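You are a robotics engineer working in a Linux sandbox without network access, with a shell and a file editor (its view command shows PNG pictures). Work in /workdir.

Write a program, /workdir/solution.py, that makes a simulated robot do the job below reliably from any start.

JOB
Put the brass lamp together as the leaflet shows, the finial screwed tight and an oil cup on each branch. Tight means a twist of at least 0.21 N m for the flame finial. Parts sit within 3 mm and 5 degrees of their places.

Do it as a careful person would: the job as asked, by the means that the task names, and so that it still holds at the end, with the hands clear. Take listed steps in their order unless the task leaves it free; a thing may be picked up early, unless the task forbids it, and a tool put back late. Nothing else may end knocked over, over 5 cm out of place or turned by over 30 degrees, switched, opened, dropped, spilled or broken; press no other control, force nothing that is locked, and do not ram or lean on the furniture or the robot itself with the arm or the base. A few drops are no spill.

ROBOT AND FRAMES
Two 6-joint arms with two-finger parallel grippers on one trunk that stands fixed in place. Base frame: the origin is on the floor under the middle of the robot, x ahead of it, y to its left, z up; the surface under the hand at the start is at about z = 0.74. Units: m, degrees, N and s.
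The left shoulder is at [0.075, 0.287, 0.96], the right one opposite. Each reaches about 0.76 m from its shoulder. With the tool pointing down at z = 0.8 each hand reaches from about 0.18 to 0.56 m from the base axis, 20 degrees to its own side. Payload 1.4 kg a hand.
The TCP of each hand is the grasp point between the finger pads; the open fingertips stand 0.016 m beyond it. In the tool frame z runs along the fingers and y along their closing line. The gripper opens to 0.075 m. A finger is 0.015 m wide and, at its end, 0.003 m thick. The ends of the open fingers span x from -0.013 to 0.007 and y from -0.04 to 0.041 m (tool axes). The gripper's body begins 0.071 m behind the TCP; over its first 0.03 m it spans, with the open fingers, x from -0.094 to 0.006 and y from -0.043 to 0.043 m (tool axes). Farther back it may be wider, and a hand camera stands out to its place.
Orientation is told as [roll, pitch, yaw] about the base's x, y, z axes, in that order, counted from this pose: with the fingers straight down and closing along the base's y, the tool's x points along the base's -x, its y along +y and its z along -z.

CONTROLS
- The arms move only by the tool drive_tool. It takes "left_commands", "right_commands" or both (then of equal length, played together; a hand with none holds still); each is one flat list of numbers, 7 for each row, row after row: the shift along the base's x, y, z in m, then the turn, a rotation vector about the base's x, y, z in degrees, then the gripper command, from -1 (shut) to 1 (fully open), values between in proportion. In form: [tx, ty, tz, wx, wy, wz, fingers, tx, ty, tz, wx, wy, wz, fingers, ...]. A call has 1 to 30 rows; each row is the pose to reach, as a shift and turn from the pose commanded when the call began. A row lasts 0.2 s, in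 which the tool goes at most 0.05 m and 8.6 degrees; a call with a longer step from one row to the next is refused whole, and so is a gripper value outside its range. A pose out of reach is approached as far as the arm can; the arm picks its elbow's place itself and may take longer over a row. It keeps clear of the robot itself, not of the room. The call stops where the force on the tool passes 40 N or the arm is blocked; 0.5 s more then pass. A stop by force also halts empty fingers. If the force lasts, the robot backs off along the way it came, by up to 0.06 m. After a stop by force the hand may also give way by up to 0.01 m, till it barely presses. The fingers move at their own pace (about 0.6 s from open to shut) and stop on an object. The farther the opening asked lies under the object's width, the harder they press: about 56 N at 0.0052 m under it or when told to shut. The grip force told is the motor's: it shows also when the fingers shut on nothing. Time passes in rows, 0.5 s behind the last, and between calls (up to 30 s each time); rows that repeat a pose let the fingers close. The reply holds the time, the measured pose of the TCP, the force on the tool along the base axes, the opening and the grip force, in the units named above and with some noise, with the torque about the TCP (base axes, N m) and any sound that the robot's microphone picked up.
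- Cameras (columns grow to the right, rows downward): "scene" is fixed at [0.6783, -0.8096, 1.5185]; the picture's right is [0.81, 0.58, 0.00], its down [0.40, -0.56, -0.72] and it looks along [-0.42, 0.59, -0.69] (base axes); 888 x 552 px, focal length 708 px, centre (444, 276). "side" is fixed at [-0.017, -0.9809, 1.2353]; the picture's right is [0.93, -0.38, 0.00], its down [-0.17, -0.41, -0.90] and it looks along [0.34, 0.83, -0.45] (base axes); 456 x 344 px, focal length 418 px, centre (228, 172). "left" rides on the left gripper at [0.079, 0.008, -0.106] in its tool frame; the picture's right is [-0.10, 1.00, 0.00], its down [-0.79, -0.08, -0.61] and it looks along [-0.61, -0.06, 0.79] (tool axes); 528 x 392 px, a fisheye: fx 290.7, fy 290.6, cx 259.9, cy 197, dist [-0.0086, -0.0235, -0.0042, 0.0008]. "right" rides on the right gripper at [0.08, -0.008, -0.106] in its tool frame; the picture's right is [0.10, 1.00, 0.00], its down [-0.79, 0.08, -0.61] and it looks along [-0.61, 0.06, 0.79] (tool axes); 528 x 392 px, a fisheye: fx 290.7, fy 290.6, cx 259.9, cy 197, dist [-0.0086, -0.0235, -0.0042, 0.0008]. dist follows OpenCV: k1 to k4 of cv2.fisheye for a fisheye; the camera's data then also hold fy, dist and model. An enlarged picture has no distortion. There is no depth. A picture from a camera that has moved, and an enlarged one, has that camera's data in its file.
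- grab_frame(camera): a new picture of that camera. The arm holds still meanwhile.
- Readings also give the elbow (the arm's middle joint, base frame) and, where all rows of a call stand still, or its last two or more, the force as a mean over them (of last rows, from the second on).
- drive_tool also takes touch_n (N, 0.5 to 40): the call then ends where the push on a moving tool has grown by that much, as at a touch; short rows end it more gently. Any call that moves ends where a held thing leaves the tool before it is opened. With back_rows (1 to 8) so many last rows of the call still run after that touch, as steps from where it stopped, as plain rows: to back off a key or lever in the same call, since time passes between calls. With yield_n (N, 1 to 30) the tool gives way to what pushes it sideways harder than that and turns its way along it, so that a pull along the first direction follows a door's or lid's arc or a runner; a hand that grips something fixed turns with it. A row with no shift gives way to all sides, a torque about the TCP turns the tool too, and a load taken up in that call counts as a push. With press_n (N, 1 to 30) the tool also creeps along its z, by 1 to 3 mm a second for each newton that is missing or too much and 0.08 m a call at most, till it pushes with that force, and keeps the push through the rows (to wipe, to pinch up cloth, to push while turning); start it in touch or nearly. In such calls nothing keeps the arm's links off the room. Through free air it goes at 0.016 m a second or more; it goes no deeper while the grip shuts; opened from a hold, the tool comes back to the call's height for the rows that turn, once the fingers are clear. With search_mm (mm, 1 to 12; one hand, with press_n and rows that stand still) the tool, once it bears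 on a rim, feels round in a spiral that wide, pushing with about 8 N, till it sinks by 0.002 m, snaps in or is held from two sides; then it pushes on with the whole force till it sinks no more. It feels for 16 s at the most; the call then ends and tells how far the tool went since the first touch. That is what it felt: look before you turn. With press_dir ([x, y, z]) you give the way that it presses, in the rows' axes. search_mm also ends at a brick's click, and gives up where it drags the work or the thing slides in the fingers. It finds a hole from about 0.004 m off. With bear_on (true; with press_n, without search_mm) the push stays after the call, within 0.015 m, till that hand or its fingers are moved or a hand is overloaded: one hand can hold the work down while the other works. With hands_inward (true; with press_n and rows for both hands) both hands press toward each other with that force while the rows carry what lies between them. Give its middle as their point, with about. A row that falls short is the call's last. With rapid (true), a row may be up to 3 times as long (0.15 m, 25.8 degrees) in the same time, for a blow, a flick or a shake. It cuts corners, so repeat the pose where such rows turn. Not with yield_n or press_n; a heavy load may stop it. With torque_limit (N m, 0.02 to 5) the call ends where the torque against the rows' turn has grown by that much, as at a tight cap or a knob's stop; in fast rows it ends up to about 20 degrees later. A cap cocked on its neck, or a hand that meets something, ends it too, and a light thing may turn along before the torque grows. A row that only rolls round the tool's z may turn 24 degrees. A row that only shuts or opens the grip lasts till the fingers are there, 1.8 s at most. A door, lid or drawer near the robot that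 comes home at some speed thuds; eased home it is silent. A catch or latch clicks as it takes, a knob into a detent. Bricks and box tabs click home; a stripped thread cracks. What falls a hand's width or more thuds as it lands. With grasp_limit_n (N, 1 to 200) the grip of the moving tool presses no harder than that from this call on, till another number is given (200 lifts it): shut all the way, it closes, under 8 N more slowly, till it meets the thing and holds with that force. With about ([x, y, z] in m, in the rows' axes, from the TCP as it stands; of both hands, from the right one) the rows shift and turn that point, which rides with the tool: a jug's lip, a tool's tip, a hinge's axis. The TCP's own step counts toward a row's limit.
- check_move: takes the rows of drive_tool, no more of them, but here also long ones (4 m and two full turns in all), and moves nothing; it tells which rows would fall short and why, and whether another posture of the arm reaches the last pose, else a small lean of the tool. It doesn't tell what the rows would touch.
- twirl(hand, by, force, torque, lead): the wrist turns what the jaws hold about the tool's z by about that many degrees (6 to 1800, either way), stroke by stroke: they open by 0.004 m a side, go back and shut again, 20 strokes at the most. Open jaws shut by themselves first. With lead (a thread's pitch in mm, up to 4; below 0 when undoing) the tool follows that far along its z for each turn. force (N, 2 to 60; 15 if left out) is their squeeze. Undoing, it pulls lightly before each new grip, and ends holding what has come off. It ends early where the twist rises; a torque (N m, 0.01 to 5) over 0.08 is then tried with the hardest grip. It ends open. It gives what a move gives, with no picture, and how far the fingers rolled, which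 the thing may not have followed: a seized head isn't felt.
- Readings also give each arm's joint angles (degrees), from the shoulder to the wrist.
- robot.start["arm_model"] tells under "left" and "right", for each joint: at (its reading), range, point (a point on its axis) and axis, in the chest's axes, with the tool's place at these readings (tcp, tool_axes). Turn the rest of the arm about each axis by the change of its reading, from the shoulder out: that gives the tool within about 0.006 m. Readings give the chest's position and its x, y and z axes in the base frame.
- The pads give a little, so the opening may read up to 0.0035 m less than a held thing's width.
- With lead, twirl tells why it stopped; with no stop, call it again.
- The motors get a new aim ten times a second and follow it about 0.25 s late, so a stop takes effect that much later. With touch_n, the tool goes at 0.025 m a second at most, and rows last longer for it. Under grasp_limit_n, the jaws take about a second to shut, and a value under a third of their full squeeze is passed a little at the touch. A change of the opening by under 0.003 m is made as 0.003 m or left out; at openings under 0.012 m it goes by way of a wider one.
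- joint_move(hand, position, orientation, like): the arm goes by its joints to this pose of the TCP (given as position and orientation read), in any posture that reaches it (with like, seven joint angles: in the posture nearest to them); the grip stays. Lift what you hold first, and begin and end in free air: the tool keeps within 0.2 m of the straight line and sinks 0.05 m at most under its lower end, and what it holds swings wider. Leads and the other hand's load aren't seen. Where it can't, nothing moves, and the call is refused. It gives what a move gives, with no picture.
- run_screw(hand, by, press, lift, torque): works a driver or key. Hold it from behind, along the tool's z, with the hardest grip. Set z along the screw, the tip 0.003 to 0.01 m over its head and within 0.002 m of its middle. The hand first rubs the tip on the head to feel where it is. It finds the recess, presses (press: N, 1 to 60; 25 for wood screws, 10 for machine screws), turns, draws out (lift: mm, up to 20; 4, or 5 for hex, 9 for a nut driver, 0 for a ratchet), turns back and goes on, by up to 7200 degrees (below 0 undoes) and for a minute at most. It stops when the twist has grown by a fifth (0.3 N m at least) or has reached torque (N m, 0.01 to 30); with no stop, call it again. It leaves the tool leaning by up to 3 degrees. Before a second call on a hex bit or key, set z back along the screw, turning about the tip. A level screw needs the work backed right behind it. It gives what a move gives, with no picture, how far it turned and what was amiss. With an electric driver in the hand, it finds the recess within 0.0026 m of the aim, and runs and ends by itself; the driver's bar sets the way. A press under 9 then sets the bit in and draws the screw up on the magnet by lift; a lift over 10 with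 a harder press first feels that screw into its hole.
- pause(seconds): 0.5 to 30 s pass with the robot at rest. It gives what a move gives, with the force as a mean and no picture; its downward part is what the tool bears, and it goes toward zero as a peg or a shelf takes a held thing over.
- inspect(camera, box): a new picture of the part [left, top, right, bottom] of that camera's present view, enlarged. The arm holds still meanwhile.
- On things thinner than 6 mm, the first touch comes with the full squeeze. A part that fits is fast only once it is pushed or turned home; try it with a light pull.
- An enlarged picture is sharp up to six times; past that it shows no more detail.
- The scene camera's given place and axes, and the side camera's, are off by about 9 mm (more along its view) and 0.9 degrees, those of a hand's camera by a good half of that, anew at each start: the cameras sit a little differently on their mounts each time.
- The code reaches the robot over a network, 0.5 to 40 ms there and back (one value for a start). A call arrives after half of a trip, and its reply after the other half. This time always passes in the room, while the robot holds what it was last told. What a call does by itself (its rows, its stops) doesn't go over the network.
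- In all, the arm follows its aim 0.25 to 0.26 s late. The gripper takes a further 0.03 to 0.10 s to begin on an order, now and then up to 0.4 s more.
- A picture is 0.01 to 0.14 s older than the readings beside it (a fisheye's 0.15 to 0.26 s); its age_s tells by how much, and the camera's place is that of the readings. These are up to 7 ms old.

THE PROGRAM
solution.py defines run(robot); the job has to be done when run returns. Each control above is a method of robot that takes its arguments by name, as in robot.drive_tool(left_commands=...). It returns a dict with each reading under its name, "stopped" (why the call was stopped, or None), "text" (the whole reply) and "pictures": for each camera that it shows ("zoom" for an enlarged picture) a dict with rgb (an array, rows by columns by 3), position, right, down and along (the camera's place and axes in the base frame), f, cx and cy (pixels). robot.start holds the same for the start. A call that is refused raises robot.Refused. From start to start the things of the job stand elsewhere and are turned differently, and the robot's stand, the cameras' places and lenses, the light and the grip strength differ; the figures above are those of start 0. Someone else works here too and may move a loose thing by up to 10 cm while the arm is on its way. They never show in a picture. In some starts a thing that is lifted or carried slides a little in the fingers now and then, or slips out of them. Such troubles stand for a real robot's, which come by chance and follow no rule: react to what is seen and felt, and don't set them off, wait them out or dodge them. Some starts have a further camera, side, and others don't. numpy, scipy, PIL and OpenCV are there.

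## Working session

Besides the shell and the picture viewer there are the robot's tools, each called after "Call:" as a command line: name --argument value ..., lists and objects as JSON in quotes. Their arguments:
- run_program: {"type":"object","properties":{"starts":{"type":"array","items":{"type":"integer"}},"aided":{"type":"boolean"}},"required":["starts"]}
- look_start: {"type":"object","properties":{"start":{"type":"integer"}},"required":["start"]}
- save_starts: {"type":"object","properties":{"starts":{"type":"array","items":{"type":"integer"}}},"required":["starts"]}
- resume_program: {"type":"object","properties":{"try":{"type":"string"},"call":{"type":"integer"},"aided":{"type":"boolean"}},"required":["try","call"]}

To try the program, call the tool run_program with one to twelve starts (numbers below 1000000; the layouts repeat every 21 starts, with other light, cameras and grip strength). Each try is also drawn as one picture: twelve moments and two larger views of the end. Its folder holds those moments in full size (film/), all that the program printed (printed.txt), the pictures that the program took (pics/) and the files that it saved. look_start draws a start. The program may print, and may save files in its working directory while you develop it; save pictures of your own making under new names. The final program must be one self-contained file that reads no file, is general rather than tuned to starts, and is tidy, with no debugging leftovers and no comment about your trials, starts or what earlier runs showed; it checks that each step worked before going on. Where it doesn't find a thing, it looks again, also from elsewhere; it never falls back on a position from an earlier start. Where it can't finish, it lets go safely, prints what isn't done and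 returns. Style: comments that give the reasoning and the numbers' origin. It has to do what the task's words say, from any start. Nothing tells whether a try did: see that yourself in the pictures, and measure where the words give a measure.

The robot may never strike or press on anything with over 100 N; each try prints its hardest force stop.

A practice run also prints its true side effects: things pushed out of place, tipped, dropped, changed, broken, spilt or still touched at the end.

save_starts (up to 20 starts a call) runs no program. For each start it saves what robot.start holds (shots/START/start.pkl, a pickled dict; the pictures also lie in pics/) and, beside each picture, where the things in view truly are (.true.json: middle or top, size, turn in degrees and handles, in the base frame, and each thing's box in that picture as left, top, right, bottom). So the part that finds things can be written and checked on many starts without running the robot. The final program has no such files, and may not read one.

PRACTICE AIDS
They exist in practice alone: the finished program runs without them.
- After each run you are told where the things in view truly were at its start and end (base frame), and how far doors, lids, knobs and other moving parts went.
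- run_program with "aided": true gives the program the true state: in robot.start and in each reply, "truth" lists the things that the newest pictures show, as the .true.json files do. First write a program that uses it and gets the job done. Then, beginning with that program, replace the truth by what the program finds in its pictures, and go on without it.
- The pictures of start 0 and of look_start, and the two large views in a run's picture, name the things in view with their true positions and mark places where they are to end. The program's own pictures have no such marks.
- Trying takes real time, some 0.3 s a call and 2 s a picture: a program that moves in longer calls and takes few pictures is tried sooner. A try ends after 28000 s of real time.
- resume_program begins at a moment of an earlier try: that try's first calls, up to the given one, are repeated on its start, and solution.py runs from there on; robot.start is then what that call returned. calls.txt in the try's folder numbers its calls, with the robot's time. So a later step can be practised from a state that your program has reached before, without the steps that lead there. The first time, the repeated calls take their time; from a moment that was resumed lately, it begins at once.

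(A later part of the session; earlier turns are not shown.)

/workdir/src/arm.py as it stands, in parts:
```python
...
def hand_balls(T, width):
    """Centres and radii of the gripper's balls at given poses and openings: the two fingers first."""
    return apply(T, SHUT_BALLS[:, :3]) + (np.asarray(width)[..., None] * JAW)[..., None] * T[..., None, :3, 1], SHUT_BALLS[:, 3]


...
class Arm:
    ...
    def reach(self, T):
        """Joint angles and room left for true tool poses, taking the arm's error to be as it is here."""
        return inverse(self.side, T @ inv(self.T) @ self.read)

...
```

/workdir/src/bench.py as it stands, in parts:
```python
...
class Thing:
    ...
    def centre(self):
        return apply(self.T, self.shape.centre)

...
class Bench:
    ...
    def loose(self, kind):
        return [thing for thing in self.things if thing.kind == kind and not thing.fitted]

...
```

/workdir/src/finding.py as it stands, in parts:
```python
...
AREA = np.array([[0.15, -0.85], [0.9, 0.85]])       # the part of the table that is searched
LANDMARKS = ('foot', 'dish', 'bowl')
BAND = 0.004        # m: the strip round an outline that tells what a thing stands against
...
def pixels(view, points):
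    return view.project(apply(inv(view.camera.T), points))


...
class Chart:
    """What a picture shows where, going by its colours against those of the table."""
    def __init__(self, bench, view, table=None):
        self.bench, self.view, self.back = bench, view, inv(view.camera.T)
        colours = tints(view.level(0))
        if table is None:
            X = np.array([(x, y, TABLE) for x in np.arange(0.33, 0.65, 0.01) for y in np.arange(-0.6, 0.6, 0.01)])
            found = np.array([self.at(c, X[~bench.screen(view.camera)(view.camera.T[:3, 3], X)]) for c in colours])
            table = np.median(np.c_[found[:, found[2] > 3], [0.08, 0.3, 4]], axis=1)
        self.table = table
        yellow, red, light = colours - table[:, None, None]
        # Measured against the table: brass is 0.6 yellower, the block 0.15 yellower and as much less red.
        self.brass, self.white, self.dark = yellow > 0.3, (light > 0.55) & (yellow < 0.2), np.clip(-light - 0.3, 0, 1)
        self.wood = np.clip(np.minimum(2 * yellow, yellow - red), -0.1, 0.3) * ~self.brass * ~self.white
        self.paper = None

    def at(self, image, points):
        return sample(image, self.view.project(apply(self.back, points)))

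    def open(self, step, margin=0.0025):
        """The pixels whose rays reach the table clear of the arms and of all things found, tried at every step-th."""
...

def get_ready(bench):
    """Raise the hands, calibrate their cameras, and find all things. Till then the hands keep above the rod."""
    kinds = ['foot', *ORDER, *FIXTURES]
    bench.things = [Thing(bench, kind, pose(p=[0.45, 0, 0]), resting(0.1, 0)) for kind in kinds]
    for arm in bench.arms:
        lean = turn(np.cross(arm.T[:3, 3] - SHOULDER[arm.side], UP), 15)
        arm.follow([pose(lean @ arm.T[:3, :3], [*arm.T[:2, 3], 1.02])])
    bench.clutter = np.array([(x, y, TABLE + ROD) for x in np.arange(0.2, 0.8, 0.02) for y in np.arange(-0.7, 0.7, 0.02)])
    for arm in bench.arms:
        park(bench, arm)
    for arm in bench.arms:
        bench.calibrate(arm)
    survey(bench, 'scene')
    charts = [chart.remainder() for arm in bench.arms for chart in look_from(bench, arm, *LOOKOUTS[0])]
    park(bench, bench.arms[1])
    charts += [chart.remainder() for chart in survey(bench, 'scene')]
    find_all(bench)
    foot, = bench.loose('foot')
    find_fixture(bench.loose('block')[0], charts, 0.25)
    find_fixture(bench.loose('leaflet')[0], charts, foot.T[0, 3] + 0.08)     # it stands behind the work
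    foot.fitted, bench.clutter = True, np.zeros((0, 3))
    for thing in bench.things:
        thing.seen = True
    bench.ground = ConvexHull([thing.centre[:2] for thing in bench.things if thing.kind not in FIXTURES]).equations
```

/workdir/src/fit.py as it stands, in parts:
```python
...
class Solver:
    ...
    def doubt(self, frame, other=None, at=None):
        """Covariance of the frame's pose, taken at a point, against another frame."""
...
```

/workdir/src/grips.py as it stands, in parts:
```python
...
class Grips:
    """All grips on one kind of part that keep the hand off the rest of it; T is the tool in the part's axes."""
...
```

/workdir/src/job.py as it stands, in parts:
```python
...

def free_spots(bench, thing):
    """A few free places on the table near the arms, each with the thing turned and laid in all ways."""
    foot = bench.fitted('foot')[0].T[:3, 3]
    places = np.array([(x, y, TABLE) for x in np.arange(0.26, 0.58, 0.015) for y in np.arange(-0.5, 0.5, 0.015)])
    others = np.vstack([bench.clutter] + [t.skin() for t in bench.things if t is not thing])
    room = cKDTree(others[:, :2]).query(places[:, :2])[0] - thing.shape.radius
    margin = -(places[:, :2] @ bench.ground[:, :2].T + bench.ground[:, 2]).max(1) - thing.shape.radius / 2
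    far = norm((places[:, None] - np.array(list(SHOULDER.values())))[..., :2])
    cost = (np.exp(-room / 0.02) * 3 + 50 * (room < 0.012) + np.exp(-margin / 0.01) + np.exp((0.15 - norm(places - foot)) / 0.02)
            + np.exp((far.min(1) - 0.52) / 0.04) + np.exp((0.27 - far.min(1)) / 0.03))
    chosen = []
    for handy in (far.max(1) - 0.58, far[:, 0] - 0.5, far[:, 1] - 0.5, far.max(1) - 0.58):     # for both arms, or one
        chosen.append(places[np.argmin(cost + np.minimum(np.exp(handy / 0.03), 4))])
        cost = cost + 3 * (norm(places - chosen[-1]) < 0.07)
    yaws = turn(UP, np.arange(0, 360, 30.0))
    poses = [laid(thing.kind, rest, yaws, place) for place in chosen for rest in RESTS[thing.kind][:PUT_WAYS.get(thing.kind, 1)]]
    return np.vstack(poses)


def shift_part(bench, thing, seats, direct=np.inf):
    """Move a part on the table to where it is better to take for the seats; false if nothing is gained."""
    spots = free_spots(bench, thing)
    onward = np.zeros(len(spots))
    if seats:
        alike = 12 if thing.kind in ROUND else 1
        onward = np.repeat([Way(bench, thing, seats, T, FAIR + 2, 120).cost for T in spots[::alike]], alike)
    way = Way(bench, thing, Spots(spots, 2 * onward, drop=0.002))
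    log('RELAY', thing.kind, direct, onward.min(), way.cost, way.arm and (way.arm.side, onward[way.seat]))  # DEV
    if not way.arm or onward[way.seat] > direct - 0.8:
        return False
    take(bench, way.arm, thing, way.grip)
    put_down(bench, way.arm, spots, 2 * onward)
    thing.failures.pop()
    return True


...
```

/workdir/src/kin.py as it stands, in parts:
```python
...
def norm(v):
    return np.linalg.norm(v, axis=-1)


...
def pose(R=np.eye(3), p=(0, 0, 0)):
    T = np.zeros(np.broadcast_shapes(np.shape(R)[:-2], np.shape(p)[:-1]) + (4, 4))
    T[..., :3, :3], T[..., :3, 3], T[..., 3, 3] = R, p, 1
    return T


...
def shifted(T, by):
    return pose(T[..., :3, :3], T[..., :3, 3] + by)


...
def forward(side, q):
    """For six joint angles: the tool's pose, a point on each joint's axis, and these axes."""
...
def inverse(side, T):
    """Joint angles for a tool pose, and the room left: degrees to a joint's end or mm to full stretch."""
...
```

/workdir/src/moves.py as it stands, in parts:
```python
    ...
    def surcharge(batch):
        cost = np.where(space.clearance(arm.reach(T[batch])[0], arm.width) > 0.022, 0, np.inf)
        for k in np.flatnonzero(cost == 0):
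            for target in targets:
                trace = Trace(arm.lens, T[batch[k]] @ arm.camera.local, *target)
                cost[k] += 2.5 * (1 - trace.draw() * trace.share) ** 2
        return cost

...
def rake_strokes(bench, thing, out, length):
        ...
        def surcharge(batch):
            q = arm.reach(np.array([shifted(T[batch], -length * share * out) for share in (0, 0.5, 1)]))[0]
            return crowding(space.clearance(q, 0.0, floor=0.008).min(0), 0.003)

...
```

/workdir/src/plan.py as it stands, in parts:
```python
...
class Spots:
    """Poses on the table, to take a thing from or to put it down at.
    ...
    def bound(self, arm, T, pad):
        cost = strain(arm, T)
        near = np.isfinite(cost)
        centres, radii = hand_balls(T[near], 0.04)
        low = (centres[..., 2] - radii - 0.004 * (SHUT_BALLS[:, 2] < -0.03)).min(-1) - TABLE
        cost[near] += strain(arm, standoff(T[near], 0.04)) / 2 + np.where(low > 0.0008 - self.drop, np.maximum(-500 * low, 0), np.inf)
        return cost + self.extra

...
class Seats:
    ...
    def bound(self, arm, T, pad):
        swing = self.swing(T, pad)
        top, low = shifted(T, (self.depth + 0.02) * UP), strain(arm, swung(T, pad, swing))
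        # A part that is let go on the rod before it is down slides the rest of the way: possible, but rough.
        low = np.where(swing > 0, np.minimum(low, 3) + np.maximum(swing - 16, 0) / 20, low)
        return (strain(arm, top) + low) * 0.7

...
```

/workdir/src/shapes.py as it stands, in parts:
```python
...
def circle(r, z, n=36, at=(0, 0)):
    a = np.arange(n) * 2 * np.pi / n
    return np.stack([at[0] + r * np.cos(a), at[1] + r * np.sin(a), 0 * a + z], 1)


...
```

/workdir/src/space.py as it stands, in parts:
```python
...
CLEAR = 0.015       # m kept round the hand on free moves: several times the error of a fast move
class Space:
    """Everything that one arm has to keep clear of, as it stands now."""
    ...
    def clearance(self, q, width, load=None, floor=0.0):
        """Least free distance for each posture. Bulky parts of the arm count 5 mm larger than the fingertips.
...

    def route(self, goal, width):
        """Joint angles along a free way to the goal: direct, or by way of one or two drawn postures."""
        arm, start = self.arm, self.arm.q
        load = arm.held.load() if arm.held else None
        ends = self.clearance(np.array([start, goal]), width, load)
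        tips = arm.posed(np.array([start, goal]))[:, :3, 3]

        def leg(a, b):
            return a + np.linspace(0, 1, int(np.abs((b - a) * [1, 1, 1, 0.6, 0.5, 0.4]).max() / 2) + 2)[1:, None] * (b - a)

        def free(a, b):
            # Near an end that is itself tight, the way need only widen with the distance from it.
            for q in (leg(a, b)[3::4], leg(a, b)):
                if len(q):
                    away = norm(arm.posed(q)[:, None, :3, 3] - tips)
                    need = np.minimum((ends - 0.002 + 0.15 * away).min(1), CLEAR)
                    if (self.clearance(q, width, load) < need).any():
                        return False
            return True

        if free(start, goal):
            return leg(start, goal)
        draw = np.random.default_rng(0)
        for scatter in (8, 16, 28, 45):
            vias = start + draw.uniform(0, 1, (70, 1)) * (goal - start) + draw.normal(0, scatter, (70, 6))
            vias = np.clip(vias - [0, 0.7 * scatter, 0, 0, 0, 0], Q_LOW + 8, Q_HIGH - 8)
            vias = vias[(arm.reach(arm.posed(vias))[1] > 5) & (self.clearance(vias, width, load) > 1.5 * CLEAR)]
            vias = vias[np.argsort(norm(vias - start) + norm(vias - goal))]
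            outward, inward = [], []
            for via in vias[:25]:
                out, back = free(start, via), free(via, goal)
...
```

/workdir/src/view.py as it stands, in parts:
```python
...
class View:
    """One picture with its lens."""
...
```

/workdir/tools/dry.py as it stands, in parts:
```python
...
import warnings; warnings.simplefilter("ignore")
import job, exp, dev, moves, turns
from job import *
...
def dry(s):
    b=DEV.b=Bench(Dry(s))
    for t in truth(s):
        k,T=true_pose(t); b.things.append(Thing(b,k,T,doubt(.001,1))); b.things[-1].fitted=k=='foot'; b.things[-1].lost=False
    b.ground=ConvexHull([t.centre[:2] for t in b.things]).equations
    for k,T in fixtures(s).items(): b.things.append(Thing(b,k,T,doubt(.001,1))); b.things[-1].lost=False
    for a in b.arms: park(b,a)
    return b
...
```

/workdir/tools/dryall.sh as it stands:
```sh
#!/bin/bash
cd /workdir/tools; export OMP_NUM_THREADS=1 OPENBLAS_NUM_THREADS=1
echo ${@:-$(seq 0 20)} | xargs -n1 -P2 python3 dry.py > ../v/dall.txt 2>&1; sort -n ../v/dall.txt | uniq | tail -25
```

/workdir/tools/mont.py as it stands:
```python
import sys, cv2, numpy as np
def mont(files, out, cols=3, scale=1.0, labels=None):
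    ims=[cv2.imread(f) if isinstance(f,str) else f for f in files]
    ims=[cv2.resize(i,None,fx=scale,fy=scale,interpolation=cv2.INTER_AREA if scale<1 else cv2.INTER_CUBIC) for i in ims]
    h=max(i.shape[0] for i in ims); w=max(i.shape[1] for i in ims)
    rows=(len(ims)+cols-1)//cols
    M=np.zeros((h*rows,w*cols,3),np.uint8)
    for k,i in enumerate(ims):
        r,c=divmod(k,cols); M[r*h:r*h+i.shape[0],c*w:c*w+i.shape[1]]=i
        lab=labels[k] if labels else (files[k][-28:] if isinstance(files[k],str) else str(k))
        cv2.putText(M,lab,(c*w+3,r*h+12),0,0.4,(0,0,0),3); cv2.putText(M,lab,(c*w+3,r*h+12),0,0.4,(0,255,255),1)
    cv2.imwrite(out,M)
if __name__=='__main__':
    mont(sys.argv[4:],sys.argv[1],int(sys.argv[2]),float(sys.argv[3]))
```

```bash
cd /workdir/tools; export OMP_NUM_THREADS=1; cat > t10.py <<'E'
from dry import *
np.set_printoptions(precision=4)
DEV.on=True; DEV.f=open('/workdir/v/dry18.txt','w'); b=dry(18)
br=b.loose('branch')
t=br[3]; t.frame.put(shifted(t.T,[-.12,0,0]),doubt(.001,1)); b.things.remove(br[0])
w=Way(b,t,Spots(t.T[None])); G=Grips.of('branch')
print(w.cost,w.arm.side,G.T[w.grip],G.width[w.grip],G.cost[w.grip],G.pad[w.grip]); print(t.T)
T=t.T@G.T[w.grip]; print(T, w.arm.reach(T))
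sp=free_spots(b,t); print(sp[0],sp[12])
S=Spots(sp,drop=.002); bd=S.bound(w.arm,sp@G.T[w.grip],None); print(bd[:24]); 
print(S.surcharge(Space(b,w.arm,[t],other=False),(sp@G.T[w.grip])[:24],None,np.full(24,G.width[w.grip])))
c,r=hand_balls(np.array([T,sp[0]@G.T[w.grip]]),.04); print((c[...,2]-r-0.004 * (SHUT_BALLS[:, 2] < -0.03)).min(-1)-TABLE)
print(Way(b,t,S).cost)
E
python3 t10.py
```

```text
3.3521958022552854 right [[-0.383   0.866   0.3214  0.0565]
 [-0.6428  0.     -0.766   0.0098]
 [-0.6634 -0.5     0.5567  0.0145]
 [ 0.      0.      0.      1.    ]] 0.018320508075688774 2.4 [0.001 0.    0.012]
[[-0.1389  0.0083  0.9903  0.605 ]
 [ 0.9885 -0.0587  0.1392 -0.0788]
 [ 0.0593  0.9982  0.      0.7461]
 [ 0.      0.      0.      1.    ]]
[[-0.6091 -0.6154  0.5003  0.6116]
 [-0.4332  0.7865  0.4402 -0.0215]
 [-0.6644  0.0514 -0.7456  0.7593]
 [ 0.      0.      0.      1.    ]] (array([24.3739, 66.6007, 59.5457, 13.3309, 78.7858, -8.3972]), np.float64(40.64509964541313))
[[ 0.9964 -0.0598 -0.0599  0.4986]
 [-0.0598  0.0036 -0.9982  0.2898]
 [ 0.0599  0.9982  0.      0.7466]
 [ 0.      0.      0.      1.    ]] [[ 0.9964  0.0598 -0.0599  0.4986]
 [ 0.0598  0.0036  0.9982  0.2702]
 [ 0.0599 -0.9982  0.      0.7466]
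 [ 0.      0.      0.      1.    ]]
[inf inf inf inf inf inf inf inf inf inf inf inf inf inf inf inf inf inf inf inf inf inf inf inf]
[   inf    inf    inf    inf    inf    inf    inf    inf    inf 0.3072 0.2829    inf    inf    inf    inf    inf    inf    inf    inf    inf    inf    inf    inf    inf]
[0.0028 0.0033]
3.101650743331849
```

```bash
cd /workdir; tools/ed <<'E'
sub('space.py',
('''    def route(self, goal, width):
        """Joint angles along a free way to the goal: direct, or by way of one or two drawn postures."""
        arm, start = self.arm, self.arm.q
        load = arm.held.load() if arm.held else None
        ends =''','''    def route(self, goal, width):
        """Joint angles along a free way to the goal. If need be, it first leads out of the tight ends."""
        start, load = self.arm.q, self.arm.held.load() if self.arm.held else None
        with suppress(Trouble):
            return self.link(start, goal, width, load)
        outward, inward = self.escape(start, width, load), self.escape(goal, width, load)
        return np.vstack([outward, self.link(outward[-1], inward[-1], width, load), inward[::-1]])

    def escape(self, q, width, load):
        """Small steps from a posture into the open, each the one of many drawn that gains most room."""
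        way, draw = [q], np.random.default_rng(0)
        for _ in range(10):
            steps = way[-1] + np.linspace(0, 1, 5)[:, None, None] * draw.normal(0, [1, 1, 1, 2, 2, 3], (80, 6))
            gap = np.minimum(self.clearance(steps, width, load), 2 * CLEAR)
            gain = (gap[-1] - gap[0]) * (gap.min(0) > gap[0] - 0.0005) * (inverse(self.arm.side, forward(self.arm.side, steps[-1])[0])[1] > 1)
            if gain.max() > 0.0005:
                way.append(steps[-1, gain.argmax()])
        return np.array(way)

    def link(self, start, goal, width, load):
        """A free way between two postures: direct, or by way of one or two drawn ones."""
        arm = self.arm
        ends ='''))
sub('moves.py',
("            q = arm.reach(np.array([shifted(T[batch], -length * share * out) for share in (0, 0.5, 1)]))[0]\n",
 "            way = 0.04 * UP, 0 * UP, -length / 2 * out, -length * out, 0.04 * UP - length * out\n            q = arm.reach(np.array([shifted(T[batch], by) for by in way]))[0]\n"))
sub('job.py',
('''def free_spots(bench, thing):
    """A few free''','''def free_spots(bench, thing, count=10):
    """So many free'''),
('''    for handy in (far.max(1) - 0.58, far[:, 0] - 0.5, far[:, 1] - 0.5, far.max(1) - 0.58):     # for both arms, or one
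''','''    for k in range(count):
        handy = (far.max(1) - 0.58, far[:, 0] - 0.5, far[:, 1] - 0.5)[k % 3]     # for both arms, or for one
'''),
('''def shift_part(bench, thing, seats, direct=np.inf):''','''def shift_part(bench, thing, seats, direct=np.inf):'''),
("    spots = free_spots(bench, thing)\n    onward","    spots = free_spots(bench, thing, 4 if seats and direct < np.inf else 10)\n    onward"))
E
cd tools; (timeout 3000 ./dryall.sh 18 5 6 7 8 9 > /dev/null 2>&1 &) ; sleep 240; cat ../v/dall.txt | cut -c1-600
```

```text
5 75s 331 ok di0.9 st0.4 ri0.9 sl0.3 br2.3 br2.3 br3.3@140 fork fork br2.2 brinf R(br 1.1) br1.2 bo0.4 be1.1 fi1.6 cu0.1 cu0.2 cu0.2 cu2.5
6 121s 354 ok R(br 0.0) di0.8 st0.4 ri0.9 sl0.3 br1.1 br2.2 br3.3@-40 R(br 1.0) R(br 1.1) fork br2.6 R(br 1.0) R(br 1.0) br4.6@-80 R(br 1.0) br3.0@120 fork br2.1 bo0.3 be1.2 fi1.8 cu0.2 cu0.2 cu0.3 cu0.6
18 211s 455 ok R(br 0.0) rake R(br 0.0) R(br 0.0) R(br 0.0) R(br 0.0) rake R(br 0.0) rake R(br 0.0) rake R(br 0.0) rake R(br 0.0) rake R(br 0.0) rake R(br 0.0) rake di0.8 st0.3 ri0.9 sl0.3 br1.6 br3.7@-80 R(br 1.1) R(br 1.1) br2.0@-40 fork br1.3 brinf R(br 1.1) br3.0@-20 fork br2.4 brinf R(br 1.1) br3.2@100 fork br2.3 bo0.3 be1.1 fi1.8 cu0.2 cu0.2 cu0.3 cu2.7 R(cu 0.8) cu0.8
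```

```bash
cd /workdir/tools; export OMP_NUM_THREADS=1; cat > t10.py <<'E'
from dry import *
np.set_printoptions(precision=3)
DEV.on=True; DEV.f=open('/workdir/v/dry18x.txt','w'); b=dry(18)
br=b.loose('branch')
t=br[3]; t.frame.put(shifted(t.T,[-.12,0,0]),doubt(.001,1)); br[0].frame.put(pose(br[0].T[:3,:3],[.41,.145,br[0].T[2,3]]),doubt(.001,1))
sp=free_spots(b,t); print(sp[::36,:2,3])
S=Spots(sp,drop=.002); print(Way(b,t,S).cost, Way(b,t,Spots(sp,2*np.zeros(len(sp)),drop=.002)).cost, shift_part(b,t,None))
E
python3 t10.py; tail -3 ../v/dry18x.txt; grep RELAY ../v/dry18.txt | head -14
```

```text
[[0.499 0.29 ]
 [0.529 0.365]
 [0.499 0.29 ]
 [0.424 0.305]
 [0.529 0.365]
 [0.544 0.17 ]
 [0.499 0.29 ]
 [0.424 0.305]
 [0.544 0.35 ]
 [0.544 0.17 ]]
inf inf False
   2 RELAY branch inf 0.0 inf None
   2 RELAY branch inf 0.0 inf None
   8 RELAY branch inf 0.0 inf None
   8 RELAY branch inf 0.0 inf None
   8 RELAY branch inf 0.0 1.14 ('right', np.float64(0.0))
  23 RELAY branch inf 0.0 inf None
  29 RELAY branch inf 0.0 inf None
  35 RELAY branch inf 0.0 inf None
  42 RELAY branch inf 0.0 inf None
  50 RELAY branch inf 0.0 inf None
  58 RELAY branch inf 0.0 inf None
  66 RELAY branch inf 0.0 inf None
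 192 RELAY branch 2.91 1.11 6.49 ('right', np.float64(2.2660425039586842))
 192 RELAY branch 2.91 1.11 4.09 ('right', np.float64(1.6483294205894845))
 231 RELAY branch inf 1.11 6.78 ('right', np.float64(2.3505733551439034))
```

```bash
cd /workdir; python3 tools/mont.py v/m.png 2 0.75 shots/18/pics/000_scene.png shots/4/pics/000_scene.png shots/9/pics/000_scene.png shots/12/pics/000_scene.png; cat v/dall.txt | cut -c1-330
```

```text
5 75s 331 ok di0.9 st0.4 ri0.9 sl0.3 br2.3 br2.3 br3.3@140 fork fork br2.2 brinf R(br 1.1) br1.2 bo0.4 be1.1 fi1.6 cu0.1 cu0.2 cu0.2 cu2.5
6 121s 354 ok R(br 0.0) di0.8 st0.4 ri0.9 sl0.3 br1.1 br2.2 br3.3@-40 R(br 1.0) R(br 1.1) fork br2.6 R(br 1.0) R(br 1.0) br4.6@-80 R(br 1.0) br3.0@120 fork br2.1 bo0.3 be1.2 fi1.8 cu0.2 cu0.2 cu0.3 cu0.6
18 211s 455 ok R(br 0.0) rake R(br 0.0) R(br 0.0) R(br 0.0) R(br 0.0) rake R(br 0.0) rake R(br 0.0) rake R(br 0.0) rake R(br 0.0) rake R(br 0.0) rake R(br 0.0) rake di0.8 st0.3 ri0.9 sl0.3 br1.6 br3.7@-80 R(br 1.1) R(br 1.1) br2.0@-40 fork br1.3 brinf R(br 1.1) br3.0@-20 fork br2.4 brinf R(br 1.1) br3.2@100 fork br2.3 bo0.3 be1.
```

View /workdir/v/m.png

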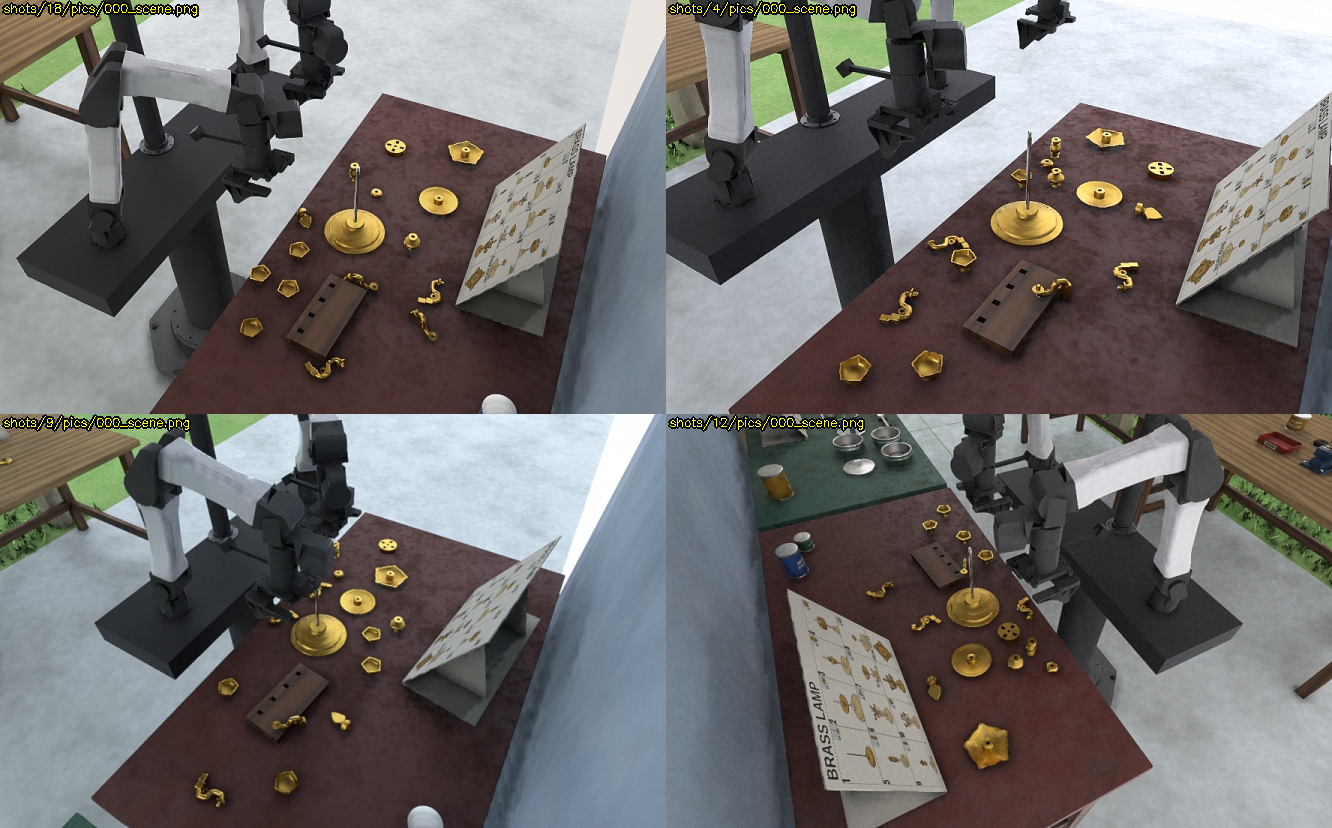

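```bash
cd /workdir; pkill -f dry.py; tools/ed <<'E'
sub('finding.py',
("        self.paper = None\n","        self.bare, self.paper = (np.abs(yellow) < 0.2) & (np.abs(red) < 0.13) & (np.abs(light) < 0.5), None\n"),
("    bench.ground = ConvexHull([thing.centre[:2] for thing in bench.things if thing.kind not in FIXTURES]).equations\n",
"    bench.ground = firm_ground(bench, charts)\n"),
("def get_ready(bench):",'''def firm_ground(bench, charts):
    """The edges of a stretch that is surely table: between the parts and the patches that show its bare colour."""
    bare = np.any([chart.at(chart.bare, PLACES[:, None] + circle(0.025, 0, 12)).all(1) for chart in charts], 0)
    parts = [thing.centre for thing in bench.things if thing.kind not in FIXTURES]
    return ConvexHull(np.vstack([*parts, PLACES[bare]])[:, :2]).equations


def get_ready(bench):'''),
("LANDMARKS =","PLACES = np.array([(x, y, TABLE) for x in np.arange(0.26, 0.58, 0.015) for y in np.arange(-0.54, 0.55, 0.015)])  # in easy reach\nLANDMARKS ="))
s=open('job.py').read()
a=s.index('def free_spots'); b=s.index('def shift_part')
body=s[a:b].replace("    places = np.array([(x, y, TABLE) for x in np.arange(0.26, 0.58, 0.015) for y in np.arange(-0.5, 0.5, 0.015)])\n","").replace('places[','PLACES[').replace('(places -','(PLACES -')
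body=body.replace("cost = cost + 3 * (norm(PLACES - chosen[-1]) < 0.07)","cost = cost + 9 * (norm(PLACES - chosen[-1]) < 0.06)")
open('job.py','w').write(s[:a]+body+s[b:])
sub('../tools/dry.py',("    b.ground=ConvexHull([t.centre[:2] for t in b.things]).equations\n",
"    v=View(b.robot.start['pictures']['scene']); v.camera=b.cameras['scene']; b.chart=finding.Chart(b,v); b.ground=firm_ground(b,[b.chart])\n"),("import job, exp,","import finding, job, exp,"))
E
sed -n '/^def free_spots/,/^def shift_part/p' src/job.py
cd tools; cat > t10.py <<'E'
from dry import *
ims=[]
for s in range(0,40,2):
    DEV.on=False; b=dry(s); v=b.chart.view; im=v.rgb[:,:,::-1].copy()
    inside=(PLACES[:,:2]@b.ground[:,:2].T+b.ground[:,2]).max(1)<1e-6
    for p,i in zip(pixels(v,PLACES),inside):
        if i: cv2.circle(im,tuple(np.rint(p).astype(int)),1,(0,255,0),-1)
    ims.append(cv2.resize(im,(390,243),interpolation=cv2.INTER_AREA))
cv2.imwrite('/workdir/v/m.png',np.vstack([np.hstack(ims[i:i+4]) for i in range(0,20,4)]))
E
python3 t10.py
```

```text
def free_spots(bench, thing, count=10):
    """So many free places on the table near the arms, each with the thing turned and laid in all ways."""
    foot = bench.fitted('foot')[0].T[:3, 3]
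    others = np.vstack([bench.clutter] + [t.skin() for t in bench.things if t is not thing])
    room = cKDTree(others[:, :2]).query(PLACES[:, :2])[0] - thing.shape.radius
    margin = -(PLACES[:, :2] @ bench.ground[:, :2].T + bench.ground[:, 2]).max(1) - thing.shape.radius / 2
    far = norm((PLACES[:, None] - np.array(list(SHOULDER.values())))[..., :2])
    cost = (np.exp(-room / 0.02) * 3 + 50 * (room < 0.012) + np.exp(-margin / 0.01) + np.exp((0.15 - norm(PLACES - foot)) / 0.02)
            + np.exp((far.min(1) - 0.52) / 0.04) + np.exp((0.27 - far.min(1)) / 0.03))
    chosen = []
    for k in range(count):
        handy = (far.max(1) - 0.58, far[:, 0] - 0.5, far[:, 1] - 0.5)[k % 3]     # for both arms, or for one
        chosen.append(PLACES[np.argmin(cost + np.minimum(np.exp(handy / 0.03), 4))])
        cost = cost + 9 * (norm(PLACES - chosen[-1]) < 0.06)
    yaws = turn(UP, np.arange(0, 360, 30.0))
    poses = [laid(thing.kind, rest, yaws, place) for place in chosen for rest in RESTS[thing.kind][:PUT_WAYS.get(thing.kind, 1)]]
    return np.vstack(poses)


def shift_part(bench, thing, seats, direct=np.inf):
```

View /workdir/v/m.png

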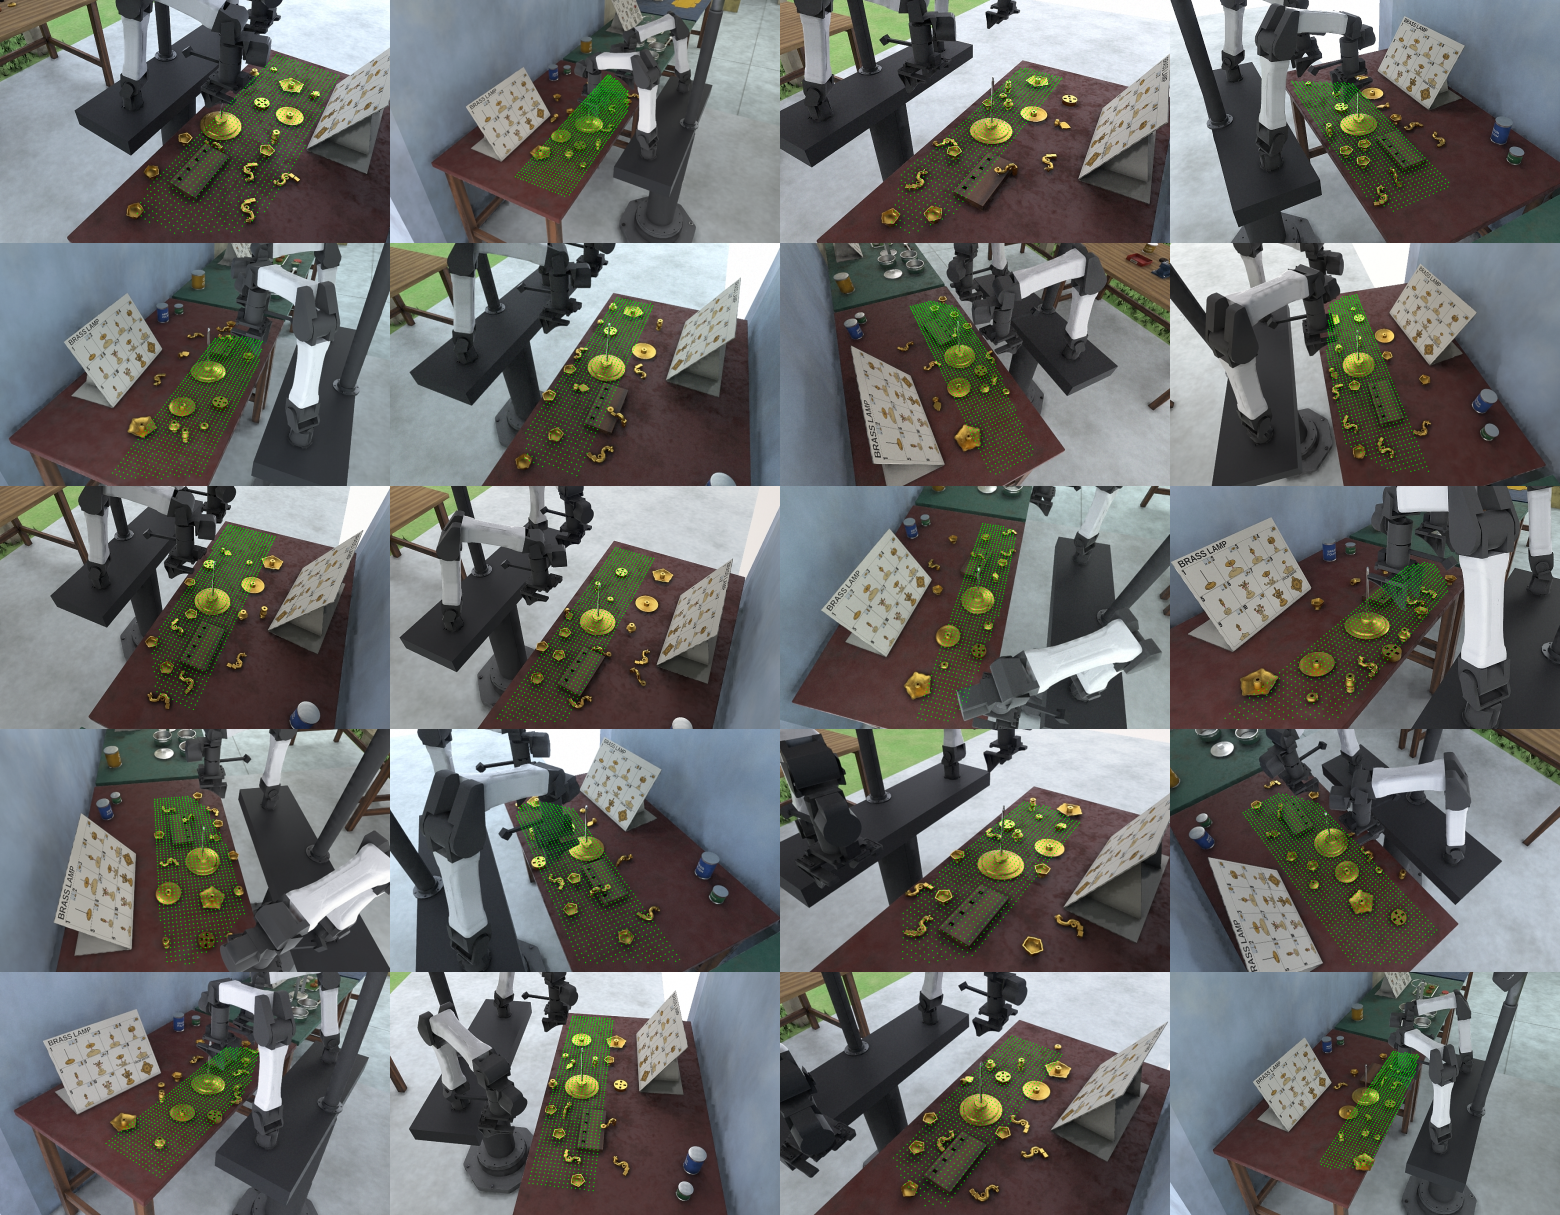

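```bash
cd /workdir/tools; export OMP_NUM_THREADS=1 OPENBLAS_NUM_THREADS=1; timeout 500 python3 dry.py 18 | cut -c1-500
```

```text
18 94s 421 ok R(br 0.0) rake R(br 0.0) R(br 0.0) R(br 0.0) R(br 0.0) rake R(br 0.0) rake R(br 0.0) di0.8 st0.3 ri0.9 sl0.3 br1.4 br3.0@-80 fork br2.2 br3.7@-100 R(br 1.1) R(br 1.1) br1.2 brinf R(br 1.1) br3.2@-160 fork fork br2.1 bo0.3 be1.1 fi1.5 cu0.2 cu0.2 cu0.3 cu2.7 R(cu 0.8) cu0.8
```

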